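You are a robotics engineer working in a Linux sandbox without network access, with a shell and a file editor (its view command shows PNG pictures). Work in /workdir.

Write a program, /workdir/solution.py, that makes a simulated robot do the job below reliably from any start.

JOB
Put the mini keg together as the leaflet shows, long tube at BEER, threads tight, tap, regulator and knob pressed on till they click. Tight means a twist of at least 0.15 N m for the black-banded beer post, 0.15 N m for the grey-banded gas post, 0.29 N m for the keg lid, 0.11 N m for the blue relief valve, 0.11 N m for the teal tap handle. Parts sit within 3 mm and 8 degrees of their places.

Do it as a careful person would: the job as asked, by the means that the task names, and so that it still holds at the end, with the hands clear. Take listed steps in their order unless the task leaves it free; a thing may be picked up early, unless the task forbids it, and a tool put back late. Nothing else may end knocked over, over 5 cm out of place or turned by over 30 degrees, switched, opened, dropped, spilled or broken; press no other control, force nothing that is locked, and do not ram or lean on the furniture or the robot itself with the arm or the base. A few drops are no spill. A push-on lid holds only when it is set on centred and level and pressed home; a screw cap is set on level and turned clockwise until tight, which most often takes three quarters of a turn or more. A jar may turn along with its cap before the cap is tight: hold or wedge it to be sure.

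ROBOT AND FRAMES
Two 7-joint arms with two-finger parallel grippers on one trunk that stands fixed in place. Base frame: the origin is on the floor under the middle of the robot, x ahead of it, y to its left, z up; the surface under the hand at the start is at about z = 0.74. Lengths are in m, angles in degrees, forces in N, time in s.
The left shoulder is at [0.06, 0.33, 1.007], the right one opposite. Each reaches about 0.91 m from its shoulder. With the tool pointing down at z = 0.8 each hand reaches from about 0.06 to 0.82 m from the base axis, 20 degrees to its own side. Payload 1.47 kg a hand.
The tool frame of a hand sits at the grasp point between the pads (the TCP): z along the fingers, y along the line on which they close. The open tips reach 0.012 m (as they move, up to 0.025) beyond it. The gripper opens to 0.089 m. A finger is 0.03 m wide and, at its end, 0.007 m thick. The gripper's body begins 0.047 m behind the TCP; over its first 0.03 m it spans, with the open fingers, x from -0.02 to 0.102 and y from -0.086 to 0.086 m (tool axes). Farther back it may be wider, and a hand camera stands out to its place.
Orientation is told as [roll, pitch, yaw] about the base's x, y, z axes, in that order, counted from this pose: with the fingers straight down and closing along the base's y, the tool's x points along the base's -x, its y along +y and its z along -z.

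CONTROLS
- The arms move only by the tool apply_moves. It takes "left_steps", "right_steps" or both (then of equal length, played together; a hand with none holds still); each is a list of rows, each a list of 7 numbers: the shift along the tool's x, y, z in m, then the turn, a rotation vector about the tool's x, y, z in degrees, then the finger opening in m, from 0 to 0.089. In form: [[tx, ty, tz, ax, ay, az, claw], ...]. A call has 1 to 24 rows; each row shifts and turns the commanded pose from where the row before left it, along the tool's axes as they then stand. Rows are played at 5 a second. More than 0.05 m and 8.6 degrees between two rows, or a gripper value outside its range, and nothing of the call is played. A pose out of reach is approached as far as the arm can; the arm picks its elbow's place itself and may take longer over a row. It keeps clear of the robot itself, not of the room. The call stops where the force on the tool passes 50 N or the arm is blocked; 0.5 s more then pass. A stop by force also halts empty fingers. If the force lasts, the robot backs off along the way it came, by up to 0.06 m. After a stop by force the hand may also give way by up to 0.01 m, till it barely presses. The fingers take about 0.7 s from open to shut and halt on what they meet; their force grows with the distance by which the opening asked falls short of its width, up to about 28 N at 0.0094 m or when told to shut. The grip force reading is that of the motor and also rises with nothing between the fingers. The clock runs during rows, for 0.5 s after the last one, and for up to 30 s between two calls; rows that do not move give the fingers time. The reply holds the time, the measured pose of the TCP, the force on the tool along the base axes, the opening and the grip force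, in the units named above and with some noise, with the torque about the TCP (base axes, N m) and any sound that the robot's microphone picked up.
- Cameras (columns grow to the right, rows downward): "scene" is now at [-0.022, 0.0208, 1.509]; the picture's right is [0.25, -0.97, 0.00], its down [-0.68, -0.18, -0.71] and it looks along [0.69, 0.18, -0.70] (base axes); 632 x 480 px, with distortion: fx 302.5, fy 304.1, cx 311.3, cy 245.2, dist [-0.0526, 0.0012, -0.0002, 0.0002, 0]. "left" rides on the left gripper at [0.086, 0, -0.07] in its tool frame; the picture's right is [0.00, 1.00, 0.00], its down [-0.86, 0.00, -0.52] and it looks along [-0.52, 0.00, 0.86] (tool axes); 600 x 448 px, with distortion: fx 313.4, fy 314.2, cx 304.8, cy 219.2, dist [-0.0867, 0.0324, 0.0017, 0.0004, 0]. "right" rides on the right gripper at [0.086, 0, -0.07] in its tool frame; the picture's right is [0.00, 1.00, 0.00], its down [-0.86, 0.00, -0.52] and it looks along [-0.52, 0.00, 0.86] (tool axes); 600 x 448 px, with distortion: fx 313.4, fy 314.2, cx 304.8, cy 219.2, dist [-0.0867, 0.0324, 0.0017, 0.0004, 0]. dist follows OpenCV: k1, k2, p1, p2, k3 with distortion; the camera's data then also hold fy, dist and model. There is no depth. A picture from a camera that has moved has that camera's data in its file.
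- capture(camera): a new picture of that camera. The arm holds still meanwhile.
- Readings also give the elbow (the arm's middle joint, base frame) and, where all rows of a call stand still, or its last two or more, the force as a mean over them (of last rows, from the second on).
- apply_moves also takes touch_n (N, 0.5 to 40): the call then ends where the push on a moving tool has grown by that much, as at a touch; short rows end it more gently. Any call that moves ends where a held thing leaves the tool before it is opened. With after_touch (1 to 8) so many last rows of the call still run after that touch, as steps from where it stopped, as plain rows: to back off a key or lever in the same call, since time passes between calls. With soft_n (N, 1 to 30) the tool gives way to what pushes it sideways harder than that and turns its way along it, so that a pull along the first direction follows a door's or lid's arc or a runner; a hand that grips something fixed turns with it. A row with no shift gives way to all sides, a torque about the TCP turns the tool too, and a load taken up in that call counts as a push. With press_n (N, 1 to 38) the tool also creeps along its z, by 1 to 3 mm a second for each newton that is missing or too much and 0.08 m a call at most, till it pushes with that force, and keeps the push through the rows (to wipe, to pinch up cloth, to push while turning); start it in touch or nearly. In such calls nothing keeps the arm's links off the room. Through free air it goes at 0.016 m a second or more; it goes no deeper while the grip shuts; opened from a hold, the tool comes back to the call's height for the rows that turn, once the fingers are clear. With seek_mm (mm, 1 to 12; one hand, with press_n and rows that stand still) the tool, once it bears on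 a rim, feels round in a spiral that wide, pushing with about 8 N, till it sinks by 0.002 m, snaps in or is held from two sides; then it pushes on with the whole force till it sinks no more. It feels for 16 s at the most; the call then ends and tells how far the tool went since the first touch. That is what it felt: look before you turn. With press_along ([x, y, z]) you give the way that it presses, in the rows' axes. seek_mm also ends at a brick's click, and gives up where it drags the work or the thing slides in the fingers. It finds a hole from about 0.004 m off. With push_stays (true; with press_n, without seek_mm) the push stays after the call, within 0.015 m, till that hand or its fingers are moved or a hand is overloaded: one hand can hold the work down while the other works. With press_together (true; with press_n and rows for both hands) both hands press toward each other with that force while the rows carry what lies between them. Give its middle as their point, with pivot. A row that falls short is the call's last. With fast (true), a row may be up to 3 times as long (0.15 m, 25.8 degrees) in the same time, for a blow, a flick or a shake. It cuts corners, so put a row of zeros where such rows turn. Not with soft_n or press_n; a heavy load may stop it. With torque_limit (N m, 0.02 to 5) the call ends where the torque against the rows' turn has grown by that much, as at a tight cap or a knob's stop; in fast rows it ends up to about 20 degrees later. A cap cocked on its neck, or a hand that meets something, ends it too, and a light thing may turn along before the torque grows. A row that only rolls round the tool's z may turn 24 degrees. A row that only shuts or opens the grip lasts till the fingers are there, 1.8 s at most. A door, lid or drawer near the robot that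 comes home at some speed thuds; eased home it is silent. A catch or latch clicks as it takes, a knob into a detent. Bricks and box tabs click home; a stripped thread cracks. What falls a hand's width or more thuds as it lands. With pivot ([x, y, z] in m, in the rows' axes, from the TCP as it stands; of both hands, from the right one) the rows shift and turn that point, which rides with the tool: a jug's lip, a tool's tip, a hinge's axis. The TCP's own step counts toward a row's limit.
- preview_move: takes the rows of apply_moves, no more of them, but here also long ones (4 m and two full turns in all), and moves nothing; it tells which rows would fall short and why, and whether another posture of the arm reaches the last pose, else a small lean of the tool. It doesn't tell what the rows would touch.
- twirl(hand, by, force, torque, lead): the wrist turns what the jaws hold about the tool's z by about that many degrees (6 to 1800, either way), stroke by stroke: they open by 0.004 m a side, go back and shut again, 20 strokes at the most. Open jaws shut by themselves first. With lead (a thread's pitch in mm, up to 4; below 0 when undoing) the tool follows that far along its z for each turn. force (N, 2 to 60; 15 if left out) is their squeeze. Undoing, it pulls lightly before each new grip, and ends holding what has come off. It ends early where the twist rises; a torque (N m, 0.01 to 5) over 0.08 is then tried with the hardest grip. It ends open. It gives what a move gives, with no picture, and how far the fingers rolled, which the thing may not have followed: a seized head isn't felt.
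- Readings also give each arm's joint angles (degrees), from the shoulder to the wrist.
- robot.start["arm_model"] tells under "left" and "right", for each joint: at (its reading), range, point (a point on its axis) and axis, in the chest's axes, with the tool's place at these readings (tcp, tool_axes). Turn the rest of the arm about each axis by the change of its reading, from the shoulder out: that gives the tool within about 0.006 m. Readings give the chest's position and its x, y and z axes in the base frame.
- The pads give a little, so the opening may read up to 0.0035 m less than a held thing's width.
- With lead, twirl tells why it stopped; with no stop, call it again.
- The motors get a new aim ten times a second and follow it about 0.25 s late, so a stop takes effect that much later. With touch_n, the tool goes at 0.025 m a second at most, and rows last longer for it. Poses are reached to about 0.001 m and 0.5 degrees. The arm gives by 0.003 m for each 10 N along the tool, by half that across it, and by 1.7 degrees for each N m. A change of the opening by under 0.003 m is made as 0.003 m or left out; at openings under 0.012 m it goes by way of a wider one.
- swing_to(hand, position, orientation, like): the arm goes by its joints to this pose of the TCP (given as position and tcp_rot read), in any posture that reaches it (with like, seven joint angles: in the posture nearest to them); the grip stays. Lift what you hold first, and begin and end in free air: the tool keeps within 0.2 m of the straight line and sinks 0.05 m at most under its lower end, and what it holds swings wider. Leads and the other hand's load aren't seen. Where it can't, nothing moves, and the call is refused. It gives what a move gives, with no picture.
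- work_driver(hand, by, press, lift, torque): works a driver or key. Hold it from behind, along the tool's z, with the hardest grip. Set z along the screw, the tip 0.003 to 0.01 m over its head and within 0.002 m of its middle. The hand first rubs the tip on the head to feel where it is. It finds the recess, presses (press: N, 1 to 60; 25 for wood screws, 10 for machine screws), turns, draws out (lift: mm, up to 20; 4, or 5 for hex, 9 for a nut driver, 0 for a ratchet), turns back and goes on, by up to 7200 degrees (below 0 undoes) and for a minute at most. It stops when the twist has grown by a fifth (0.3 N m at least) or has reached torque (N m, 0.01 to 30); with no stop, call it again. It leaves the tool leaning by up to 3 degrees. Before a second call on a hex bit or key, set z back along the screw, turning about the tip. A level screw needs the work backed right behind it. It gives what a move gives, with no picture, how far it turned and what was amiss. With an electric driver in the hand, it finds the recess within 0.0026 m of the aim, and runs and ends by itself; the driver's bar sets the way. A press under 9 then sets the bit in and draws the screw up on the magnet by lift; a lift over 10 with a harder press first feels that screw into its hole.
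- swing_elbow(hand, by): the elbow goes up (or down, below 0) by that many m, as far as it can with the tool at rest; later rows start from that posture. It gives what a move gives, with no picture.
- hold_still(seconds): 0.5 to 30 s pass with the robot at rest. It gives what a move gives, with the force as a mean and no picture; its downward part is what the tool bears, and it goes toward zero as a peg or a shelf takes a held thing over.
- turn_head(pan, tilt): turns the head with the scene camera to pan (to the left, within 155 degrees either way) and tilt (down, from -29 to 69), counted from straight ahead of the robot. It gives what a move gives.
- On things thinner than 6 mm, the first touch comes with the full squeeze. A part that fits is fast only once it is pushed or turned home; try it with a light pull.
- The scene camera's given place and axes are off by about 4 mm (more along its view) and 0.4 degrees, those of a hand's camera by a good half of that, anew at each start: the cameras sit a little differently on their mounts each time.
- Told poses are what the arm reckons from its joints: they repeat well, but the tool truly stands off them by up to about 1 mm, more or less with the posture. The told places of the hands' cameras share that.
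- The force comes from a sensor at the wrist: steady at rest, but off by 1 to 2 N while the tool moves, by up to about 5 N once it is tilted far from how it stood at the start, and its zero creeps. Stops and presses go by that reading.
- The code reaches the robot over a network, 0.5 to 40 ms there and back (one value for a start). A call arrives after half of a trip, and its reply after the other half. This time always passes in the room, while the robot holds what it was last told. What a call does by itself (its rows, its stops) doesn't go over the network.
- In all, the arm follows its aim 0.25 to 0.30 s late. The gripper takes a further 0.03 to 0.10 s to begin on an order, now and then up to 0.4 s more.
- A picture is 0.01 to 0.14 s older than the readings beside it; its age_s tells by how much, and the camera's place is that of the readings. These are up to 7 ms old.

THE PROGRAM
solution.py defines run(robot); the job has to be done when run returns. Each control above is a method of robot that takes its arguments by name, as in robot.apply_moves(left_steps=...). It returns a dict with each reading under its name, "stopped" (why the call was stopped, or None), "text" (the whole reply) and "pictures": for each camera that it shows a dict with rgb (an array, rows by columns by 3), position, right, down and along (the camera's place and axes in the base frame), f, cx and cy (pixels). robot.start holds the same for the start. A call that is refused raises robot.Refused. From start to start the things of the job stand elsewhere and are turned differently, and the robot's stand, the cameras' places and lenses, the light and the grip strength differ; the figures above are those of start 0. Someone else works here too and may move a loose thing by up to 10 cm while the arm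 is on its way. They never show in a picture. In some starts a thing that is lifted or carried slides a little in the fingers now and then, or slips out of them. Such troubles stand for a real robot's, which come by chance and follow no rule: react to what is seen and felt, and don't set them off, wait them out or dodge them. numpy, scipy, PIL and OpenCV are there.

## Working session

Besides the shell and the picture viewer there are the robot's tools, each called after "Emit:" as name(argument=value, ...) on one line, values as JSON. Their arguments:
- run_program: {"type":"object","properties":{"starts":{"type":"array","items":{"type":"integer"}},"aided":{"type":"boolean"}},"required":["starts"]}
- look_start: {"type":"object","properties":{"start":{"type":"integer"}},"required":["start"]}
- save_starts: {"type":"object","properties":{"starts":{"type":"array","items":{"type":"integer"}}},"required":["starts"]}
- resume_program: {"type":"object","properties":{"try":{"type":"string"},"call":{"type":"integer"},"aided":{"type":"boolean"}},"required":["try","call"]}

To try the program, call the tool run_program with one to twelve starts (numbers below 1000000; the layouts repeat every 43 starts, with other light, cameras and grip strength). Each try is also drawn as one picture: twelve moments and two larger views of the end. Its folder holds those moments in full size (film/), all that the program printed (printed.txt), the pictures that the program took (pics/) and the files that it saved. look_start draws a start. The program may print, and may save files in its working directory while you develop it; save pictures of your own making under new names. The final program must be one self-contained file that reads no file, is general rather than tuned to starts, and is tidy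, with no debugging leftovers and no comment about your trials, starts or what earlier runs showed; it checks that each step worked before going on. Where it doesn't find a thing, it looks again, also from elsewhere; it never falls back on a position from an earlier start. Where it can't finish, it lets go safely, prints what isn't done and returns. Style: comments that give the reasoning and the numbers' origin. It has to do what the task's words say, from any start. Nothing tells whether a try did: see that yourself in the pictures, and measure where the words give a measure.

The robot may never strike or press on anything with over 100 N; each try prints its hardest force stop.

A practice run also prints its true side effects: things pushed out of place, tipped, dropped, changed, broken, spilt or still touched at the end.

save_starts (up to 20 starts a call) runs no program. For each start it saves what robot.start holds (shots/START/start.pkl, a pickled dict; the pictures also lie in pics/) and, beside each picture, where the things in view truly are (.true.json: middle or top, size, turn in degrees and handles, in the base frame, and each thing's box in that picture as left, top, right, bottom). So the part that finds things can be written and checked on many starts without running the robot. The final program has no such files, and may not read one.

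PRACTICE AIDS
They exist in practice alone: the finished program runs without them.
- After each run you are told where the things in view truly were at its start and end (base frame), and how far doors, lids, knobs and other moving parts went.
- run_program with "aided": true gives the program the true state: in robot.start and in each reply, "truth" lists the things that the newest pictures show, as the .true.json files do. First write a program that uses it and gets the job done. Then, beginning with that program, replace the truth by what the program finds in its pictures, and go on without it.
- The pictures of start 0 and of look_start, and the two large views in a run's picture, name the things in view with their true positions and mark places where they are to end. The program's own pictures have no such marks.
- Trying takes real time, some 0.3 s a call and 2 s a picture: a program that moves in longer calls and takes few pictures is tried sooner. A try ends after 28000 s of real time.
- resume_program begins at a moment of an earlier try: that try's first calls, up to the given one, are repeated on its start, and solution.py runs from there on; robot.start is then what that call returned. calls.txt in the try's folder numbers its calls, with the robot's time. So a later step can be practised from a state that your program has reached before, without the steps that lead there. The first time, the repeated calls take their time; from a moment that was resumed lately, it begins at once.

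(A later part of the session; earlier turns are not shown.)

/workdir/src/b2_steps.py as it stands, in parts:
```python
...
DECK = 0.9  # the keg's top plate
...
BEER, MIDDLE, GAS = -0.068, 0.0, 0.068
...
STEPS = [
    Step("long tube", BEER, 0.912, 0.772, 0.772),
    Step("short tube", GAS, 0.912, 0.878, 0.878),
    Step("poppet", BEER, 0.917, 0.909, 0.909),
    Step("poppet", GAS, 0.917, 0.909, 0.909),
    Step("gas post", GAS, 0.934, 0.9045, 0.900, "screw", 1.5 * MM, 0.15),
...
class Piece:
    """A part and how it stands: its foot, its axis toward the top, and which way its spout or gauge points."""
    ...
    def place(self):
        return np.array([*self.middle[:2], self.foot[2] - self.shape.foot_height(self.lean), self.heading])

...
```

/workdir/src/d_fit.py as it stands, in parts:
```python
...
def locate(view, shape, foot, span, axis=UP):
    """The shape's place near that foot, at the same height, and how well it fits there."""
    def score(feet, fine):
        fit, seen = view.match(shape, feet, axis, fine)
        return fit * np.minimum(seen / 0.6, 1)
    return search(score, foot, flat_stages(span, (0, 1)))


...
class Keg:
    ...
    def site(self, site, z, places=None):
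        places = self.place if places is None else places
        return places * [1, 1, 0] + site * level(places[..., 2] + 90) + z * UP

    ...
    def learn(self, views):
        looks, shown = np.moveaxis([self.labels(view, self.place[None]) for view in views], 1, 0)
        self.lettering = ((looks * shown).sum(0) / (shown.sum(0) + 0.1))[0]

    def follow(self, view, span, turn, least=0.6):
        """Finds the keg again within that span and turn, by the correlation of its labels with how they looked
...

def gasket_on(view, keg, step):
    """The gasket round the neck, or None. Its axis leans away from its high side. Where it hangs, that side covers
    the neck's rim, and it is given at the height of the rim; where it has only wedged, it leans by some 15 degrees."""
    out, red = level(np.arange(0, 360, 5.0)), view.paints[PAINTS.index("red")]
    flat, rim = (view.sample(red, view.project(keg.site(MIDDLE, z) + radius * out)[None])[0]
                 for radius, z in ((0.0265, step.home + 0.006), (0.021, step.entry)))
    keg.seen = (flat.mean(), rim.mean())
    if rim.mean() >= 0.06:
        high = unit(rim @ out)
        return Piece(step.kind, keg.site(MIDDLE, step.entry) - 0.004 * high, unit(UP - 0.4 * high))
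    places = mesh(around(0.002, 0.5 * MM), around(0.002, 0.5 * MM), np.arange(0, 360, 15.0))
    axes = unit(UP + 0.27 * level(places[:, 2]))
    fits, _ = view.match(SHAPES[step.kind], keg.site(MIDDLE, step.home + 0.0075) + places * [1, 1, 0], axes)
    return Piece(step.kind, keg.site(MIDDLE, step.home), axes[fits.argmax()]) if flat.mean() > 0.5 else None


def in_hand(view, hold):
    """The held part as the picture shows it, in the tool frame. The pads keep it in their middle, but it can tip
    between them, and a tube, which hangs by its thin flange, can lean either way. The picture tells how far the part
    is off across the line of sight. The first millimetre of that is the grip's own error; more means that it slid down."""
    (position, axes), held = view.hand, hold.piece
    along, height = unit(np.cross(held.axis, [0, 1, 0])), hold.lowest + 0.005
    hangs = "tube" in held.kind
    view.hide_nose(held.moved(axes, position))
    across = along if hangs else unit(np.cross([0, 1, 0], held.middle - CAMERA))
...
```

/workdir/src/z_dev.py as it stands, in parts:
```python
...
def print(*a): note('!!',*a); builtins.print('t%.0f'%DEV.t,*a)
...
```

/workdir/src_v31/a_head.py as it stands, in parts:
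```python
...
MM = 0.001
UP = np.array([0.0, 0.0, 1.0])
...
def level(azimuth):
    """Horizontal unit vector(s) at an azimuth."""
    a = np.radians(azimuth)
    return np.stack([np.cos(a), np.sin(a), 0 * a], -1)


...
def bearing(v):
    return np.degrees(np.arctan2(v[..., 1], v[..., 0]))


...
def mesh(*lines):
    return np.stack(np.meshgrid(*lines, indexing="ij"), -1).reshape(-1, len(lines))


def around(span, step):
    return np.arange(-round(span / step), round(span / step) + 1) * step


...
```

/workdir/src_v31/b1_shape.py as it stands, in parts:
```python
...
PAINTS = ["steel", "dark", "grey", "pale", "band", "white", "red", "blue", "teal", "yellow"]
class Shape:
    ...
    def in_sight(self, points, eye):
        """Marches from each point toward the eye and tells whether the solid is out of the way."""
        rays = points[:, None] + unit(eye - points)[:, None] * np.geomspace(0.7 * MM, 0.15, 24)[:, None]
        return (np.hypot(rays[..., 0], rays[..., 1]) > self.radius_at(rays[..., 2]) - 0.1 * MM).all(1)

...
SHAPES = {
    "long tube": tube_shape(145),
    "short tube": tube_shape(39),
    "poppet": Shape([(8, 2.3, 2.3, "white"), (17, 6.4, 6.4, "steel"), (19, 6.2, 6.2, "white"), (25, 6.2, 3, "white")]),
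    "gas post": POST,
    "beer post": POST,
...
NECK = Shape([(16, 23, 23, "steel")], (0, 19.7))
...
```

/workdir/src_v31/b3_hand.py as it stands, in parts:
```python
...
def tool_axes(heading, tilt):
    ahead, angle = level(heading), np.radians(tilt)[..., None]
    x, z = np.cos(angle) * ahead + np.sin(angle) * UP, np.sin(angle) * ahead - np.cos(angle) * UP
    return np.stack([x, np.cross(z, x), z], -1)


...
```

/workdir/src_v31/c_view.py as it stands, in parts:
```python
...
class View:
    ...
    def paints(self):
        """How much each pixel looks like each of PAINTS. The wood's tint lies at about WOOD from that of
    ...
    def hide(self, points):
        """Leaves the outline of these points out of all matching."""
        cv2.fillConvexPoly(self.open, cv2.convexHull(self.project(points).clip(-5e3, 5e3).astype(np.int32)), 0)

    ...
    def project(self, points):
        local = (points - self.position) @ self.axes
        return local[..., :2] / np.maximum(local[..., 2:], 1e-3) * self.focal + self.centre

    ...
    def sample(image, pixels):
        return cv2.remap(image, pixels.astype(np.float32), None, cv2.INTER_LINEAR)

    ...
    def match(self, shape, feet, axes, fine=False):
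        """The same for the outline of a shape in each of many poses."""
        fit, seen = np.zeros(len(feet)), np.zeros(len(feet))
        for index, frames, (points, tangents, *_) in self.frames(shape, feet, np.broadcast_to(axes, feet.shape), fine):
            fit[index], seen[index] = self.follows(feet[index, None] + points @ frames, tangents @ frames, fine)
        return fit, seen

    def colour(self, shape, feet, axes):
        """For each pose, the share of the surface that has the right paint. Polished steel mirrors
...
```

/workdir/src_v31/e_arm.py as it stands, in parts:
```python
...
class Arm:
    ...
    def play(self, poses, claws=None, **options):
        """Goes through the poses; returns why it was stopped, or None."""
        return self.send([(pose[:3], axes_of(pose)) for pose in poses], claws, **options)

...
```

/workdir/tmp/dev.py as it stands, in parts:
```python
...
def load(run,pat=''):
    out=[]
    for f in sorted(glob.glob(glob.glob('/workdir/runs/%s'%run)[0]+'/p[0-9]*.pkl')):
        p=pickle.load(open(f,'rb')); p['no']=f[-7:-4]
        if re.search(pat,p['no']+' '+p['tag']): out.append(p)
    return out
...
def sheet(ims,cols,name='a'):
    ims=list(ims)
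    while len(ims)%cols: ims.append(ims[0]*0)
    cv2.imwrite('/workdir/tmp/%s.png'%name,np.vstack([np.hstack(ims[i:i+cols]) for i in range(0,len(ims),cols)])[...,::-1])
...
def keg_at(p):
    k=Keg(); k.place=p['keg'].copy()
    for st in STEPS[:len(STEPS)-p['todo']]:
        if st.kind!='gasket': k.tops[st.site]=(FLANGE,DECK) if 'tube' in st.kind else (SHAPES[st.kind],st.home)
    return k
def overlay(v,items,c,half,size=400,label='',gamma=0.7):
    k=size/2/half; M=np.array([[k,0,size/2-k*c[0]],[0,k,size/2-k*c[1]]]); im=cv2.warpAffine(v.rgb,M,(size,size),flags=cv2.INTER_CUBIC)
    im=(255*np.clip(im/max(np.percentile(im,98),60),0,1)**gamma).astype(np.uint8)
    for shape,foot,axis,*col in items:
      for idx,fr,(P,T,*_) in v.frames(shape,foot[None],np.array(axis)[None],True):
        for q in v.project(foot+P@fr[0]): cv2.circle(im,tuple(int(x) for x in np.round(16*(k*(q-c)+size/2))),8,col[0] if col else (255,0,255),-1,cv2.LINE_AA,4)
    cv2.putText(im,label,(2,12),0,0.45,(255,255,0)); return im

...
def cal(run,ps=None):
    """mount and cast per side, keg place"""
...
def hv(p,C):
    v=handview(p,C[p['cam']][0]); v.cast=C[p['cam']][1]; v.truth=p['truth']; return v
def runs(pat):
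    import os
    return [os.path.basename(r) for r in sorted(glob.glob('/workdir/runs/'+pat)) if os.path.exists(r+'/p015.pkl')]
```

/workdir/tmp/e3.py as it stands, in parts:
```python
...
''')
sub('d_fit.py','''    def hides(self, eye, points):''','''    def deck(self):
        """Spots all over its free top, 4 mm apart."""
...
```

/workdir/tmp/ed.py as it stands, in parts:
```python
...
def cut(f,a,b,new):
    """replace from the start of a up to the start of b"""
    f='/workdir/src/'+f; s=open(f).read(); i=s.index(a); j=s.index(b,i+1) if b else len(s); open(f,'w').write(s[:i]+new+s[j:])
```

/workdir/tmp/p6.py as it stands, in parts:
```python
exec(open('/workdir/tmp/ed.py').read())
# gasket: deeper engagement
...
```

Emit:
run_program(starts=[4,7,8,9,10,11,12,26], aided=true)

```text
start 4: the program ran to its end; ended at 63 s after 42 calls; force stops 0; side effects: none; picture: runs/032_start4/film.png
truly, at the start (base frame, m): long dip tube middle [0.546, 0.333, 0.82], turned -83.0 degrees; poppet middle [0.558, 0.238, 0.772], turned -83.0 degrees; short dip tube middle [0.708, 0.191, 0.759], turned 43.0 degrees; poppet middle [0.564, 0.19, 0.772], turned -83.0 degrees; lid gasket middle [0.372, 0.007, 0.743], turned 172.0 degrees; black beer tap middle [0.56, -0.149, 0.772], turned -84.0 degrees; grey-banded gas post middle [0.763, 0.209, 0.76], turned -144.0 degrees; grey gas regulator middle [0.614, -0.235, 0.772], turned -152.0 degrees; keg lid middle [0.473, -0.348, 0.749], turned -99.0 degrees; blue relief valve middle [0.42, -0.213, 0.75], turned -38.0 degrees; teal tap handle middle [0.343, -0.142, 0.767], turned -110.0 degrees; yellow pressure knob middle [0.488, -0.209, 0.747], turned 22.0 degrees; mini keg middle [0.55, 0.0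, 0.843], turned -90.0 degrees; valve rest middle [0.52, -0.27, 0.745], turned -90.0 degrees; tube stand middle [0.555, 0.262, 0.754], turned -83.0 degrees
truly, at the end (base frame, m): short dip tube middle [0.708, 0.191, 0.759], turned 43.0 degrees; lid gasket middle [0.39, -0.082, 0.743], turned 171.0 degrees; black beer tap middle [0.56, -0.149, 0.772], turned -84.0 degrees; grey-banded gas post middle [0.763, 0.209, 0.76], turned -144.0 degrees; grey gas regulator middle [0.614, -0.235, 0.772], turned -152.0 degrees; keg lid middle [0.473, -0.348, 0.749], turned -99.0 degrees; blue relief valve middle [0.42, -0.213, 0.75], turned -38.0 degrees; teal tap handle middle [0.343, -0.142, 0.767], turned -110.0 degrees; yellow pressure knob middle [0.488, -0.209, 0.747], turned 22.0 degrees; mini keg middle [0.55, 0.0, 0.843], turned -90.0 degrees; tube stand middle [0.555, 0.262, 0.754], turned -83.0 degrees; valve rest middle [0.52, -0.27, 0.745], turned -90.0 degrees; knurled bonnet middle [0.41, -0.6, 0.75], turned 90.0 degrees; worn washer middle [0.41, -0.5, 0.744], turned -90.0 degrees; new washer middle [0.51, -0.5, 0.756], turned -90.0 degrees; washer block middle [0.51, -0.5, 0.749], turned -90.0 degrees
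t63 Not finished (the fingers shut to 0 mm); left to do: gasket
real 74 cpu 9

start 7: the program ran to its end; ended at 145 s after 83 calls; force stops 0; side effects: none; picture: runs/032_start7/film.png
truly, at the start (base frame, m): long dip tube middle [0.608, 0.312, 0.82], turned -112.0 degrees; poppet middle [0.572, 0.223, 0.772], turned -112.0 degrees; short dip tube middle [0.746, 0.245, 0.759], turned -14.0 degrees; poppet middle [0.554, 0.178, 0.772], turned -112.0 degrees; lid gasket middle [0.408, 0.244, 0.743], turned 100.0 degrees; black-banded beer post middle [0.718, 0.168, 0.76], turned 13.0 degrees; black beer tap middle [0.602, -0.221, 0.772], turned -137.0 degrees; grey gas regulator middle [0.435, -0.338, 0.772], turned -64.0 degrees; keg lid middle [0.392, -0.045, 0.749], turned -154.0 degrees; blue relief valve middle [0.626, -0.138, 0.75], turned -86.0 degrees; teal tap handle middle [0.367, -0.119, 0.767], turned 157.0 degrees; yellow pressure knob middle [0.399, -0.216, 0.747], turned -66.0 degrees; mini keg middle [0.55, 0.0, 0.843], turned -90.0 degrees; valve rest middle [0.52, -0.27, 0.745], turned -90.0 degrees; tube stand middle [0.581, 0.245, 0.754], turned -112.0 degrees
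truly, at the end (base frame, m): long dip tube middle [0.608, 0.312, 0.82], turned -112.0 degrees; poppet middle [0.572, 0.223, 0.772], turned -112.0 degrees; short dip tube middle [0.746, 0.245, 0.759], turned -14.0 degrees; poppet middle [0.554, 0.178, 0.772], turned -112.0 degrees; lid gasket middle [0.55, 0.001, 0.903], turned 140.0 degrees; black-banded beer post middle [0.718, 0.168, 0.76], turned 13.0 degrees; black beer tap middle [0.602, -0.221, 0.772], turned -137.0 degrees; grey-banded gas post middle [0.724, -0.035, 0.76], turned 176.0 degrees; grey gas regulator middle [0.435, -0.338, 0.772], turned -64.0 degrees; keg lid middle [0.392, -0.045, 0.749], turned -154.0 degrees; blue relief valve middle [0.626, -0.138, 0.75], turned -86.0 degrees; teal tap handle middle [0.367, -0.119, 0.767], turned 157.0 degrees; yellow pressure knob middle [0.399, -0.216, 0.747], turned -66.0 degrees; mini keg middle [0.55, 0.0, 0.843], turned -90.0 degrees; knurled bonnet middle [0.41, -0.6, 0.75], turned 90.0 degrees; worn washer middle [0.41, -0.5, 0.744], turned -90.0 degrees
t71 touch [ 0.4 -1.4 15. ] tilt 1
t71   believed [ 1.  -1.4] target [ 1.  -0.7] labels [ 0.8 -0.7] z 0.9146 h -30 in hand [ 0.2 24.2 27.2]
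t86 on [1. 1. 9.] tilt 16
t86 wipe left cost 2.6 [-30.   0.] out -120
t100   tips at [23.1  8.9  8.9] r 25.4
t115 on [0. 0. 7.] tilt 12
t115 wipe left cost 2.6 [-15.   0.] out 75
t130   tips at [17.   8.9  8.9] r 24.9
t145 on [0. 1. 0.] tilt 0
real 174 cpu 17

start 8: the program ran to its end; ended at 67 s after 43 calls; force stops 0; side effects: none; picture: runs/032_start8/film.png
truly, at the start (base frame, m): long dip tube middle [0.68, 0.285, 0.82], turned -114.0 degrees; poppet middle [0.641, 0.198, 0.772], turned -114.0 degrees; short dip tube middle [0.75, 0.286, 0.759], turned -159.0 degrees; poppet middle [0.621, 0.154, 0.772], turned -114.0 degrees; lid gasket middle [0.717, 0.391, 0.743], turned 166.0 degrees; black-banded beer post middle [0.745, -0.084, 0.76], turned -144.0 degrees; black beer tap middle [0.703, -0.214, 0.772], turned 81.0 degrees; grey-banded gas post middle [0.539, 0.263, 0.76], turned -13.0 degrees; grey gas regulator middle [0.764, -0.312, 0.772], turned -28.0 degrees; keg lid middle [0.487, -0.19, 0.749], turned 175.0 degrees; blue relief valve middle [0.467, 0.017, 0.75], turned 26.0 degrees; teal tap handle middle [0.414, -0.159, 0.767], turned 111.0 degrees; yellow pressure knob middle [0.486, -0.256, 0.747], turned -32.0 degrees; valve rest middle [0.57, -0.27, 0.745], turned -90.0 degrees; mini keg middle [0.6, 0.0, 0.843], turned -90.0 degrees
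truly, at the end (base frame, m): long dip tube middle [0.68, 0.285, 0.82], turned -114.0 degrees; short dip tube middle [0.75, 0.286, 0.759], turned -159.0 degrees; lid gasket middle [0.605, 0.478, 0.747], turned 153.0 degrees; black beer tap middle [0.703, -0.214, 0.772], turned 81.0 degrees; grey-banded gas post middle [0.539, 0.263, 0.76], turned -13.0 degrees; grey gas regulator middle [0.764, -0.312, 0.772], turned -28.0 degrees; keg lid middle [0.487, -0.19, 0.749], turned 175.0 degrees; blue relief valve middle [0.467, 0.017, 0.75], turned 26.0 degrees; teal tap handle middle [0.414, -0.159, 0.767], turned 111.0 degrees; yellow pressure knob middle [0.486, -0.256, 0.747], turned -32.0 degrees; red gas hose middle [0.675, 0.509, 0.744]; tube stand middle [0.651, 0.22, 0.754], turned -114.0 degrees; red hose plug middle [0.709, 0.599, 0.748], turned 0.0 degrees; red gas hose middle [0.56, 0.509, 0.744]; red hose plug middle [0.594, 0.599, 0.748], turned 0.0 degrees; knurled bonnet middle [0.46, -0.6, 0.75], turned 90.0 degrees
t67 Not finished (the gasket slipped out); left to do: gasket
real 80 cpu 9

start 9: the program ran to its end; ended at 86 s after 52 calls; force stops 0; side effects: none; picture: runs/032_start9/film.png
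truly, at the start (base frame, m): long dip tube middle [0.726, 0.241, 0.82], turned -87.0 degrees; poppet middle [0.731, 0.145, 0.772], turned -87.0 degrees; short dip tube middle [0.696, 0.124, 0.759], turned 158.0 degrees; poppet middle [0.733, 0.097, 0.772], turned -87.0 degrees; lid gasket middle [0.604, 0.139, 0.743], turned 144.0 degrees; black-banded beer post middle [0.53, 0.067, 0.76], turned -15.0 degrees; black beer tap middle [0.686, -0.255, 0.772], turned -85.0 degrees; grey-banded gas post middle [0.515, -0.075, 0.76], turned -161.0 degrees; grey gas regulator middle [0.772, -0.374, 0.772], turned 5.0 degrees; keg lid middle [0.573, -0.285, 0.749], turned 93.0 degrees; blue relief valve middle [0.777, 0.03, 0.75], turned -13.0 degrees; teal tap handle middle [0.507, -0.402, 0.767], turned -61.0 degrees; yellow pressure knob middle [0.564, -0.412, 0.747], turned 88.0 degrees; blue hose plug middle [0.461, 0.499, 0.748], turned 0.0 degrees; blue hose plug middle [0.529, 0.499, 0.748], turned 0.0 degrees; blue gas hose middle [0.495, 0.409, 0.744]
truly, at the end (base frame, m): long dip tube middle [0.726, 0.241, 0.82], turned -87.0 degrees; poppet middle [0.731, 0.145, 0.772], turned -87.0 degrees; short dip tube middle [0.696, 0.124, 0.759], turned 158.0 degrees; poppet middle [0.733, 0.097, 0.772], turned -87.0 degrees; lid gasket middle [0.65, -0.099, 0.903], turned 45.0 degrees; black-banded beer post middle [0.53, 0.067, 0.76], turned -15.0 degrees; black beer tap middle [0.686, -0.255, 0.772], turned -85.0 degrees; grey-banded gas post middle [0.515, -0.075, 0.76], turned -161.0 degrees; grey gas regulator middle [0.772, -0.374, 0.772], turned 5.0 degrees; keg lid middle [0.573, -0.285, 0.749], turned 93.0 degrees; blue relief valve middle [0.777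, 0.03, 0.75], turned -13.0 degrees; teal tap handle middle [0.507, -0.402, 0.767], turned -61.0 degrees; yellow pressure knob middle [0.564, -0.412, 0.747], turned 88.0 degrees; mini keg middle [0.65, -0.1, 0.843], turned -90.0 degrees; blue hose plug middle [0.461, 0.499, 0.748], turned 0.0 degrees; leaflet middle [0.963, -0.191, 0.973], turned -84.0 degrees
t73 touch [ 0.  0. 15.] tilt 1
t73   believed [0.8 0.3] target [ 0.5 -0. ] labels [ 0.1 -0.3] z 0.9146 h 23 in hand [ 0.3 24.2 27.4]
t86 on [0. 1. 0.] tilt 0
real 105 cpu 12

start 10: the program ran to its end; ended at 115 s after 68 calls; force stops 0; side effects: none; picture: runs/032_start10/film.png
truly, at the start (base frame, m): long dip tube middle [0.664, 0.342, 0.82], turned -87.0 degrees; poppet middle [0.669, 0.246, 0.772], turned -87.0 degrees; short dip tube middle [0.713, 0.133, 0.759], turned -67.0 degrees; poppet middle [0.672, 0.198, 0.772], turned -87.0 degrees; lid gasket middle [0.444, 0.218, 0.743], turned -75.0 degrees; black-banded beer post middle [0.443, 0.328, 0.76], turned 31.0 degrees; black beer tap middle [0.707, -0.106, 0.772], turned -166.0 degrees; grey-banded gas post middle [0.592, 0.277, 0.76], turned 31.0 degrees; grey gas regulator middle [0.709, -0.201, 0.772], turned 141.0 degrees; keg lid middle [0.372, 0.052, 0.749], turned 160.0 degrees; teal tap handle middle [0.522, -0.274, 0.767], turned 59.0 degrees; yellow pressure knob middle [0.367, -0.272, 0.747], turned -74.0 degrees; mini keg middle [0.55, 0.05, 0.843], turned -90.0 degrees; valve rest middle [0.52, -0.22, 0.745], turned -90.0 degrees; tube stand middle [0.668, 0.27, 0.754], turned -87.0 degrees
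truly, at the end (base frame, m): long dip tube middle [0.664, 0.342, 0.82], turned -87.0 degrees; poppet middle [0.669, 0.246, 0.772], turned -87.0 degrees; short dip tube middle [0.713, 0.133, 0.759], turned -67.0 degrees; poppet middle [0.672, 0.198, 0.772], turned -87.0 degrees; lid gasket middle [0.549, 0.05, 0.903], turned -73.0 degrees; black-banded beer post middle [0.443, 0.328, 0.76], turned 31.0 degrees; black beer tap middle [0.707, -0.106, 0.772], turned -166.0 degrees; grey-banded gas post middle [0.592, 0.277, 0.76], turned 31.0 degrees; grey gas regulator middle [0.709, -0.201, 0.772], turned 141.0 degrees; keg lid middle [0.372, 0.052, 0.749], turned 160.0 degrees; teal tap handle middle [0.522, -0.274, 0.767], turned 59.0 degrees; yellow pressure knob middle [0.367, -0.272, 0.747], turned -74.0 degrees; mini keg middle [0.55, 0.05, 0.843], turned -90.0 degrees; knurled bonnet middle [0.41, -0.55, 0.75], turned 90.0 degrees; worn washer middle [0.41, -0.45, 0.744], turned -90.0 degrees; leaflet middle [0.875, 0.074, 0.973], turned -88.0 degrees
t70 touch [ 0.9 -0.5 15. ] tilt 1
t70   believed [ 0.3 -0.1] target [0.1 0.1] labels [-0.3 -0.2] z 0.9137 h -30 in hand [-0.6 24.2 27.6]
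t84 on [1. 0. 8.] tilt 15
t84 wipe left cost 2.6 [-90.   0.] out -180
t100   tips at [20.7  8.3  8.3] r 24.9
t115 on [-1.  0.  0.] tilt 0
real 151 cpu 15

start 11: the program ran to its end; ended at 112 s after 64 calls; force stops 0; side effects: none; picture: runs/032_start11/film.png
truly, at the start (base frame, m): long dip tube middle [0.734, 0.426, 0.82], turned -92.0 degrees; poppet middle [0.73, 0.33, 0.772], turned -92.0 degrees; short dip tube middle [0.691, 0.23, 0.759], turned -124.0 degrees; poppet middle [0.728, 0.282, 0.772], turned -92.0 degrees; lid gasket middle [0.473, 0.409, 0.743], turned -120.0 degrees; black-banded beer post middle [0.582, 0.335, 0.76], turned -144.0 degrees; black beer tap middle [0.722, -0.08, 0.772], turned 71.0 degrees; grey-banded gas post middle [0.548, 0.254, 0.76], turned -123.0 degrees; grey gas regulator middle [0.791, -0.17, 0.772], turned 1.0 degrees; keg lid middle [0.872, -0.211, 0.749], turned -14.0 degrees; blue relief valve middle [0.446, 0.046, 0.75], turned 141.0 degrees; teal tap handle middle [0.472, -0.132, 0.767], turned -146.0 degrees; yellow pressure knob middle [0.473, -0.255, 0.747], turned 136.0 degrees; mini keg middle [0.65, 0.1, 0.843], turned -90.0 degrees
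truly, at the end (base frame, m): long dip tube middle [0.734, 0.426, 0.82], turned -92.0 degrees; poppet middle [0.73, 0.33, 0.772], turned -92.0 degrees; short dip tube middle [0.691, 0.23, 0.759], turned -124.0 degrees; poppet middle [0.728, 0.282, 0.772], turned -92.0 degrees; lid gasket middle [0.65, 0.101, 0.903], turned -120.0 degrees; black-banded beer post middle [0.582, 0.335, 0.76], turned -144.0 degrees; black beer tap middle [0.722, -0.08, 0.772], turned 71.0 degrees; grey-banded gas post middle [0.548, 0.254, 0.76], turned -123.0 degrees; grey gas regulator middle [0.791, -0.17, 0.772], turned 1.0 degrees; keg lid middle [0.872, -0.211, 0.749], turned -14.0 degrees; blue relief valve middle [0.446, 0.046, 0.75], turned 141.0 degrees; teal tap handle middle [0.472, -0.132, 0.767], turned -146.0 degrees; yellow pressure knob middle [0.473, -0.255, 0.747], turned 136.0 degrees; mini keg middle [0.65, 0.1, 0.843], turned -90.0 degrees; leaflet middle [0.953, 0.122, 0.973], turned -82.0 degrees; knurled bonnet middle [0.51, -0.5, 0.75], turned 90.0 degrees
t68 touch [ 2.8 -1.1 16. ] tilt 2
t68   believed [1.3 0.2] target [0.5 1.2] labels [0.2 1.7] z 0.9146 h -22 in hand [-1.4 24.2 27.4]
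t82 on [1. 0. 9.] tilt 19
t82 wipe left cost 2.6 [-75.   0.] out -165
t97   tips at [22.5  7.6  7.5] r 25.4
t112 on [0. 1. 0.] tilt 0
real 148 cpu 15

start 12: the program ran to its end; ended at 85 s after 54 calls; force stops 0; side effects: none; picture: runs/032_start12/film.png
truly, at the start (base frame, m): long dip tube middle [0.561, 0.327, 0.82], turned -57.0 degrees; poppet middle [0.612, 0.246, 0.772], turned -57.0 degrees; short dip tube middle [0.692, 0.088, 0.759], turned -67.0 degrees; poppet middle [0.638, 0.206, 0.772], turned -57.0 degrees; lid gasket middle [0.381, 0.193, 0.743], turned 115.0 degrees; black-banded beer post middle [0.371, 0.01, 0.76], turned 3.0 degrees; black beer tap middle [0.723, -0.23, 0.772], turned 117.0 degrees; grey-banded gas post middle [0.411, 0.066, 0.76], turned 129.0 degrees; grey gas regulator middle [0.704, -0.343, 0.772], turned 65.0 degrees; keg lid middle [0.38, -0.106, 0.749], turned -93.0 degrees; blue relief valve middle [0.591, -0.216, 0.75], turned -135.0 degrees; teal tap handle middle [0.464, -0.255, 0.767], turned 51.0 degrees; yellow pressure knob middle [0.512, -0.189, 0.747], turned -176.0 degrees; mini keg middle [0.55, 0.0, 0.843], turned -90.0 degrees; valve rest middle [0.52, -0.27, 0.745], turned -90.0 degrees; tube stand middle [0.599, 0.267, 0.754], turned -57.0 degrees
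truly, at the end (base frame, m): long dip tube middle [0.561, 0.327, 0.82], turned -57.0 degrees; poppet middle [0.612, 0.246, 0.772], turned -57.0 degrees; short dip tube middle [0.692, 0.088, 0.759], turned -67.0 degrees; poppet middle [0.638, 0.206, 0.772], turned -57.0 degrees; lid gasket middle [0.549, 0.0, 0.903], turned 166.0 degrees; black-banded beer post middle [0.371, 0.01, 0.76], turned 3.0 degrees; black beer tap middle [0.723, -0.23, 0.772], turned 117.0 degrees; grey-banded gas post middle [0.411, 0.066, 0.76], turned 129.0 degrees; grey gas regulator middle [0.704, -0.343, 0.772], turned 65.0 degrees; keg lid middle [0.38, -0.106, 0.749], turned -93.0 degrees; blue relief valve middle [0.591, -0.216, 0.75], turned -135.0 degrees; teal tap handle middle [0.464, -0.255, 0.767], turned 51.0 degrees; yellow pressure knob middle [0.512, -0.189, 0.747], turned -176.0 degrees; mini keg middle [0.55, 0.0, 0.843], turned -90.0 degrees; knurled bonnet middle [0.41, -0.6, 0.75], turned 90.0 degrees; worn washer middle [0.41, -0.5, 0.744], turned -90.0 degrees
t72 touch [ 0.4 -1.4 15. ] tilt 5
t72   believed [-0.5 -0.7] target [-0.4 -0.7] labels [-1.1 -0.6] z 0.9141 h -30 in hand [ 0.7 24.2 27.6]
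t85 on [-1.  0.  0.] tilt 0
real 117 cpu 13

start 26: the program ran to its end; ended at 84 s after 53 calls; force stops 0; side effects: none; picture: runs/032_start26/film.png
truly, at the start (base frame, m): long dip tube middle [0.651, 0.32, 0.82], turned -89.0 degrees; poppet middle [0.653, 0.224, 0.772], turned -89.0 degrees; short dip tube middle [0.733, 0.294, 0.759], turned 166.0 degrees; poppet middle [0.654, 0.176, 0.772], turned -89.0 degrees; lid gasket middle [0.54, 0.238, 0.743], turned 159.0 degrees; black-banded beer post middle [0.528, -0.157, 0.76], turned -54.0 degrees; black beer tap middle [0.773, -0.154, 0.772], turned 78.0 degrees; grey-banded gas post middle [0.508, 0.094, 0.76], turned 35.0 degrees; grey gas regulator middle [0.691, -0.173, 0.772], turned 141.0 degrees; keg lid middle [0.791, -0.363, 0.749], turned 4.0 degrees; blue relief valve middle [0.68, -0.301, 0.75], turned 96.0 degrees; teal tap handle middle [0.58, -0.196, 0.767], turned -159.0 degrees; yellow pressure knob middle [0.505, -0.378, 0.747], turned 83.0 degrees; valve rest middle [0.62, -0.27, 0.745], turned -90.0 degrees; mini keg middle [0.65, 0.0, 0.843], turned -90.0 degrees; worn washer middle [0.51, -0.5, 0.744], turned -90.0 degrees
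truly, at the end (base frame, m): long dip tube middle [0.651, 0.32, 0.82], turned -89.0 degrees; poppet middle [0.653, 0.224, 0.772], turned -89.0 degrees; short dip tube middle [0.733, 0.294, 0.759], turned 166.0 degrees; poppet middle [0.654, 0.176, 0.772], turned -89.0 degrees; lid gasket middle [0.649, 0.001, 0.903], turned 160.0 degrees; black-banded beer post middle [0.528, -0.157, 0.76], turned -54.0 degrees; black beer tap middle [0.773, -0.154, 0.772], turned 78.0 degrees; grey-banded gas post middle [0.508, 0.094, 0.76], turned 35.0 degrees; grey gas regulator middle [0.691, -0.173, 0.772], turned 141.0 degrees; keg lid middle [0.791, -0.363, 0.749], turned 4.0 degrees; blue relief valve middle [0.68, -0.301, 0.75], turned 96.0 degrees; teal tap handle middle [0.58, -0.196, 0.767], turned -159.0 degrees; yellow pressure knob middle [0.505, -0.378, 0.747], turned 83.0 degrees; mini keg middle [0.65, 0.0, 0.843], turned -90.0 degrees; tube stand middle [0.652, 0.248, 0.754], turned -89.0 degrees; leaflet middle [0.958, -0.052, 0.973], turned -96.0 degrees
t69 touch [ 0.7  0.7 15. ] tilt 1
t69   believed [0.5 0.7] target [ 0.3 -0.2] labels [ 0.4 -0.7] z 0.9144 h 45 in hand [-0.2 24.2 27.4]
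t84 on [-1.  1.  0.] tilt 0
real 115 cpu 12
```

```bash
cd /workdir; cat > tmp/t62.py <<'E'
exec(open('/workdir/tmp/dev.py').read())
ims=[]
for run in runs('03[12]_*'):
    ps=load(run); C=cal(run,ps)
    for p in ps:
        if not p['tag'].startswith('oblique'): continue
        v=hv(p,C); k=keg_at(p); t=[t for t in p['truth'] if t['name']=='lid gasket']
        tilt=t[0]['tilt'] if t else None
        c=v.project(k.site(0,0.91))
        ims.append(overlay(v,[(SHAPES['gasket'],k.site(0,0.9),UP)],c,55,size=260,label='%s %s %s'%(run[2:],p['no'],tilt)))
sheet(ims,6)
E
python3 tmp/t62.py
```

```text
(no output)
```

View /workdir/tmp/a.png

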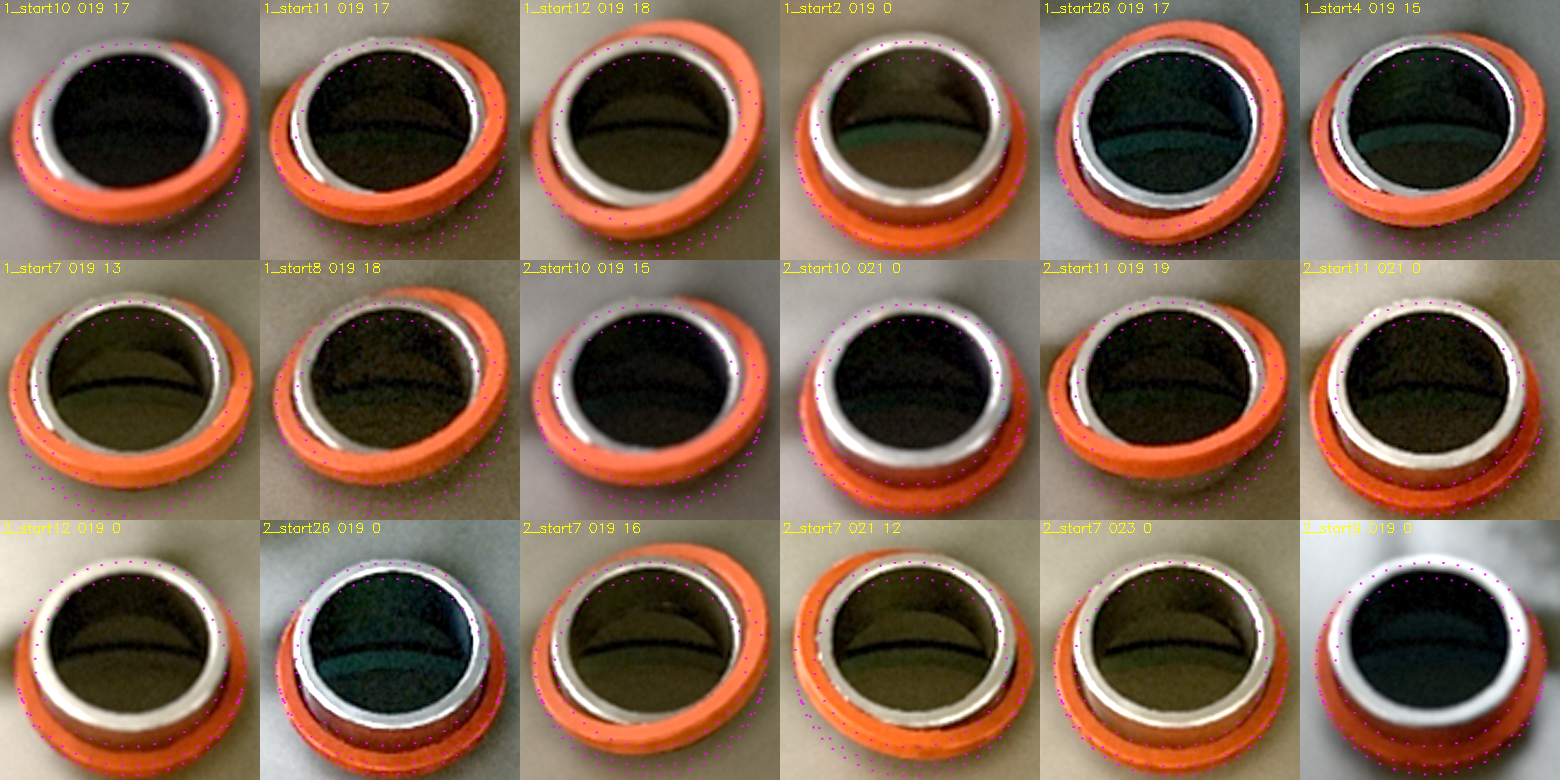

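```bash
cd /workdir; python3 - <<'E'
exec(open('tmp/ed.py').read())
cut('d_fit.py','def gasket_on','def in_hand','''def gasket_on(view, keg, step):
    """The gasket round the neck as a picture from the side shows it, or None: the pose that explains the most red.
    It lies flat, or, with only 1 mm of play, wedges at about 13 degrees, or hangs on the neck's rim at about 18."""
    neck, _ = locate(view, NECK, keg.site(MIDDLE, DECK), 1.4 * MM)
    places = mesh(around(0.002, MM), around(0.002, MM), np.arange(0, 360, 15.0), [0, 13, 18])
    axes = tool_axes(places[:, 2], places[:, 3]) * [1, 1, -1]
    feet = places[:, :3] * [1, 1, 0] + np.outer(SHAPES[step.kind].radius * np.sin(np.radians(places[:, 3])), UP)
    skin = np.vstack([radius * level(np.arange(0, 360, 15.0)) + z * UP for radius, z in ((0.0265, 0.006), (0.028, 0.002))])
    points = feet[:, None] + skin @ axes.transpose(0, 2, 1)
    shown = NECK.in_sight(points.reshape(-1, 3), view.position - neck).reshape(len(points), -1)
    red = view.sample(view.paints[PAINTS.index("red")], view.project(neck + points)) * shown
    scores = (red - 0.8 * shown).mean(1)
    best = scores.argmax()
    keg.seen = (red[best].sum() / shown[best].sum(), scores[places[:, 3] == 0].max(), scores[places[:, 3] > 0].max())
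    return Piece(step.kind, neck + feet[best], axes[best, :, 2]) if red[best].sum() > 0.7 * shown[best].sum() else None


''')
E
cat > tmp/t63.py <<'E'
exec(open('/workdir/tmp/dev.py').read())
ims=[]
for run in runs('03[12]_*'):
    ps=load(run); C=cal(run,ps)
    for p in ps:
        if not p['tag'].startswith('oblique'): continue
        v=hv(p,C); k=keg_at(p); t=[t for t in p['truth'] if t['name']=='lid gasket']
        k.learn([hv(q,C) for q in ps if q['tag'].startswith('first_look') and q['cam']!='scene'])
        k0=k.place.copy(); ok=k.follow(v,0.045,30,0.8); f=k.seen
        tilt=t[0]['tilt'] if t else None
        t0=time.time(); g=gasket_on(v,k,STEPS[6])
        print(run,p['no'],tilt,'follow %.2f'%f,((k.place-k0)*1000).round(1)[:2],np.round(k.seen,3),g and 'lean %.0f high %.0f'%(g.lean,bearing(-g.axis)),'%.1fs'%(time.time()-t0))
        c=v.project(k.site(0,0.91))
        ims.append(overlay(v,[(g.shape,g.foot,g.axis)] if g else [],c,55,size=200,label='%s %s %s'%(run[2:],p['no'],tilt)))
sheet(ims,6)
E
python3 tmp/t63.py
```

```text
031_start10 019 17 follow 0.98 [ 0.  -0.1] [ 0.929 -0.183  0.1  ] lean 18 high 180 0.2s
031_start11 019 17 follow 0.88 [-0.4 -1.4] [ 0.955 -0.162  0.113] lean 18 high 180 0.2s
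031_start12 019 18 follow 0.98 [-0.3  0.9] [ 0.882 -0.093  0.065] lean 18 high -150 0.2s
031_start2 019 0 follow 0.99 [-0.1 -0.1] [0.88  0.053 0.03 ] lean 0 high 0 0.2s
031_start26 019 17 follow 0.99 [-0.4  0.3] [0.992 0.091 0.192] lean 13 high -90 0.2s
031_start4 019 15 follow 0.99 [0.1 0. ] [ 0.967 -0.076  0.122] lean 18 high 180 0.2s
031_start7 019 13 follow 0.97 [0.8 0. ] [ 0.92  -0.152  0.085] lean 18 high 165 0.2s
031_start8 019 18 follow 0.98 [-0.1  0.6] [ 0.914 -0.205  0.095] lean 18 high -150 0.2s
032_start10 019 15 follow 0.98 [ 0.3 -0.2] [ 0.935 -0.095  0.096] lean 18 high 165 0.2s
032_start10 021 0 follow 0.99 [ 0.4 -0.6] [0.907 0.069 0.057] lean 0 high 0 0.2s
032_start11 019 19 follow 0.89 [-0.6 -1.3] [ 0.962 -0.211  0.118] lean 18 high 180 0.2s
032_start11 021 0 follow 0.89 [-0.4 -1.6] [0.923 0.075 0.082] lean 13 high 165 0.2s
032_start12 019 0 follow 0.98 [-0.4  0.9] [0.897 0.065 0.029] lean 0 high 0 0.2s
032_start26 019 0 follow 0.99 [-0.4  0.2] [0.931 0.085 0.055] lean 0 high 0 0.2s
032_start7 019 16 follow 0.97 [ 0.7 -0.3] [ 0.919 -0.127  0.086] lean 18 high -165 0.2s
032_start7 021 12 follow 0.97 [ 0.6 -0.2] [ 0.906 -0.091  0.075] lean 13 high 135 0.2s
032_start7 023 0 follow 0.97 [ 0.8 -0.6] [0.876 0.051 0.035] lean 0 high 0 0.2s
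032_start9 019 0 follow 0.96 [-0.1  0.1] [0.878 0.05  0.047] lean 0 high 0 0.2s
```

View /workdir/tmp/a.png

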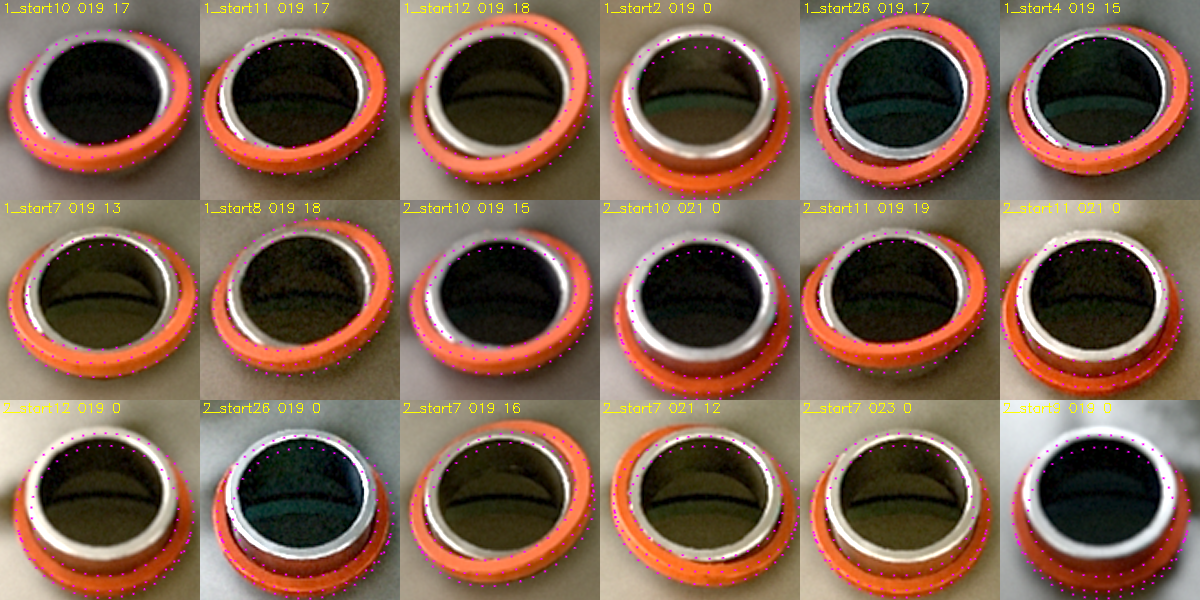

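```bash
cd /workdir; python3 - <<'E'
exec(open('tmp/ed.py').read())
cut('d_fit.py','def gasket_on','def in_hand','''def gasket_on(view, keg, step):
    """The gasket round the neck as a picture from the side shows it, or None. It lies flat,
    or, with only 1 mm of play, wedges at about 13 degrees, or hangs on the neck's rim at about 18."""
    shape, (neck, _) = SHAPES[step.kind], locate(view, NECK, keg.site(MIDDLE, DECK), 1.4 * MM)
    view.hide(neck + NECK.height * UP + (NECK.radius + MM) * level(np.arange(0, 360, 15.0)))
    places = mesh(around(0.003, 0.5 * MM), around(0.003, 0.5 * MM), np.arange(0, 360, 15.0), [0, 13, 18])
    lean = np.radians(places[:, 3:])
    axes = level(places[:, 2]) * np.sin(lean) + UP * np.cos(lean)
    feet = neck + places[:, :3] * [1, 1, 0] + shape.radius * np.sin(lean) * UP
    fits, paint = view.match(shape, feet, axes)[0], view.colour(shape, feet, axes)
    best = (fits * paint).argmax()
    keg.seen = (fits[best], paint[best], (fits*paint)[places[:, 3] == 0].max(), (fits*paint)[places[:, 3] > 0].max())
    return Piece(step.kind, feet[best], axes[best]) if paint[best] > 0.5 else None


''')
E
python3 tmp/t63.py
```

```text
031_start10 019 17 follow 0.98 [ 0.  -0.1] [0.855 0.966 0.498 0.825] lean 18 high -180 0.1s
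031_start11 019 17 follow 0.88 [-0.4 -1.4] [0.896 0.976 0.493 0.874] lean 18 high -165 0.1s
031_start12 019 18 follow 0.98 [-0.3  0.9] [0.866 0.966 0.632 0.836] lean 18 high -135 0.1s
031_start2 019 0 follow 0.99 [-0.1 -0.1] [0.827 0.947 0.784 0.781] lean 0 high -180 0.1s
031_start26 019 17 follow 0.99 [-0.4  0.3] [0.917 0.983 0.803 0.901] lean 18 high -120 0.1s
031_start4 019 15 follow 0.99 [0.1 0. ] [0.891 0.979 0.63  0.872] lean 13 high -165 0.1s
031_start7 019 13 follow 0.97 [0.8 0. ] [0.878 0.956 0.598 0.839] lean 13 high 165 0.1s
031_start8 019 18 follow 0.98 [-0.1  0.6] [0.887 0.977 0.46  0.867] lean 18 high -165 0.1s
032_start10 019 15 follow 0.98 [ 0.3 -0.2] [0.877 0.979 0.604 0.858] lean 13 high -165 0.1s
032_start10 021 0 follow 0.99 [ 0.4 -0.6] [0.794 0.979 0.766 0.777] lean 13 high 150 0.1s
032_start11 019 19 follow 0.89 [-0.6 -1.3] [0.887 0.973 0.438 0.864] lean 18 high -180 0.1s
032_start11 021 0 follow 0.89 [-0.4 -1.6] [0.81  0.977 0.792 0.771] lean 0 high -180 0.1s
032_start12 019 0 follow 0.98 [-0.4  0.9] [0.809 0.924 0.748 0.704] lean 0 high -180 0.1s
032_start26 019 0 follow 0.99 [-0.4  0.2] [0.843 0.977 0.824 0.788] lean 0 high -180 0.1s
032_start7 019 16 follow 0.97 [ 0.7 -0.3] [0.907 0.977 0.612 0.886] lean 18 high -150 0.1s
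032_start7 021 12 follow 0.97 [ 0.6 -0.2] [0.832 0.98  0.674 0.816] lean 13 high 75 0.1s
032_start7 023 0 follow 0.97 [ 0.8 -0.6] [0.817 0.953 0.779 0.753] lean 0 high -180 0.1s
032_start9 019 0 follow 0.96 [-0.1  0.1] [0.771 0.977 0.753 0.714] lean 0 high -180 0.1s
```

View /workdir/tmp/a.png

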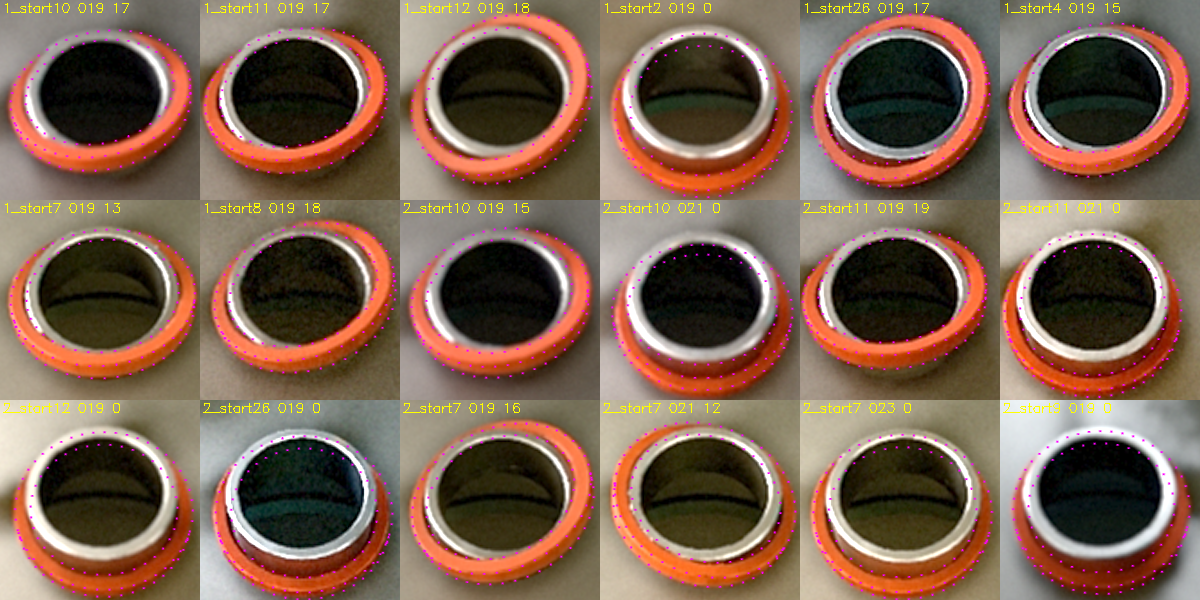

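```bash
cd /workdir; python3 - <<'E'
exec(open('tmp/ed.py').read())
cut('d_fit.py','def gasket_on','def in_hand','''def gasket_on(view, keg, step):
    """The gasket round the neck as a picture from the side shows it, or None. It has 1 mm of play. So it lies flat,
    or wedges at about 13 degrees, or hangs on the neck's rim, the steeper the farther it is off toward its low side."""
    shape, (neck, _) = SHAPES[step.kind], locate(view, NECK, keg.site(MIDDLE, DECK), 1.4 * MM)
    view.hide(neck + NECK.height * UP + (NECK.radius + MM) * level(np.arange(0, 360, 15.0)))
    x, y, low, lean = mesh(around(MM, 0.5 * MM), around(MM, 0.5 * MM), np.arange(0, 360, 15.0), [0, 13, 16, 18, 20]).T
    sine, off = np.sin(np.radians(lean))[:, None], (lean[:, None] - 16).clip(0) * MM
    axes = level(low) * sine + UP * np.sqrt(1 - sine ** 2)
    feet = neck + np.column_stack([x, y, shape.radius * sine]) + level(low) * (off - sine * shape.height / 2)
    fits, paint = view.match(shape, feet, axes)[0], view.colour(shape, feet, axes)
    best = (fits * paint).argmax()
    keg.seen = (fits[best], paint[best], (fits*paint)[lean == 0].max(), (fits*paint)[lean > 0].max())
    return Piece(step.kind, feet[best], axes[best]) if paint[best] > 0.5 else None


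''')
E
python3 tmp/t63.py
```

```text
031_start10 019 17 follow 0.98 [ 0.  -0.1] [0.852 0.971 0.353 0.828] lean 18 high -180 0.1s
031_start11 019 17 follow 0.88 [-0.4 -1.4] [0.901 0.976 0.33  0.879] lean 18 high -165 0.0s
031_start12 019 18 follow 0.98 [-0.3  0.9] [0.85  0.973 0.46  0.827] lean 16 high -135 0.0s
031_start2 019 0 follow 0.99 [-0.1 -0.1] [0.827 0.947 0.784 0.684] lean 0 high -180 0.0s
031_start26 019 17 follow 0.99 [-0.4  0.3] [0.919 0.984 0.648 0.904] lean 16 high -105 0.0s
031_start4 019 15 follow 0.99 [0.1 0. ] [0.918 0.973 0.452 0.894] lean 16 high -165 0.0s
031_start7 019 13 follow 0.97 [0.8 0. ] [0.851 0.972 0.374 0.827] lean 16 high 165 0.0s
031_start8 019 18 follow 0.98 [-0.1  0.6] [0.91  0.899 0.274 0.818] lean 18 high -165 0.0s
032_start10 019 15 follow 0.98 [ 0.3 -0.2] [0.889 0.973 0.479 0.865] lean 16 high -165 0.0s
032_start10 021 0 follow 0.99 [ 0.4 -0.6] [0.813 0.942 0.766 0.629] lean 0 high -180 0.1s
032_start11 019 19 follow 0.89 [-0.6 -1.3] [0.886 0.971 0.306 0.86 ] lean 18 high -180 0.0s
032_start11 021 0 follow 0.89 [-0.4 -1.6] [0.81  0.977 0.792 0.684] lean 0 high -180 0.0s
032_start12 019 0 follow 0.98 [-0.4  0.9] [0.809 0.924 0.748 0.59 ] lean 0 high -180 0.0s
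032_start26 019 0 follow 0.99 [-0.4  0.2] [0.843 0.977 0.824 0.697] lean 0 high -180 0.0s
032_start7 019 16 follow 0.97 [ 0.7 -0.3] [0.902 0.976 0.405 0.88 ] lean 16 high -150 0.0s
032_start7 021 12 follow 0.97 [ 0.6 -0.2] [0.831 0.979 0.462 0.814] lean 16 high 75 0.0s
032_start7 023 0 follow 0.97 [ 0.8 -0.6] [0.817 0.953 0.779 0.653] lean 0 high -180 0.0s
032_start9 019 0 follow 0.96 [-0.1  0.1] [0.771 0.977 0.753 0.595] lean 0 high -180 0.0s
```

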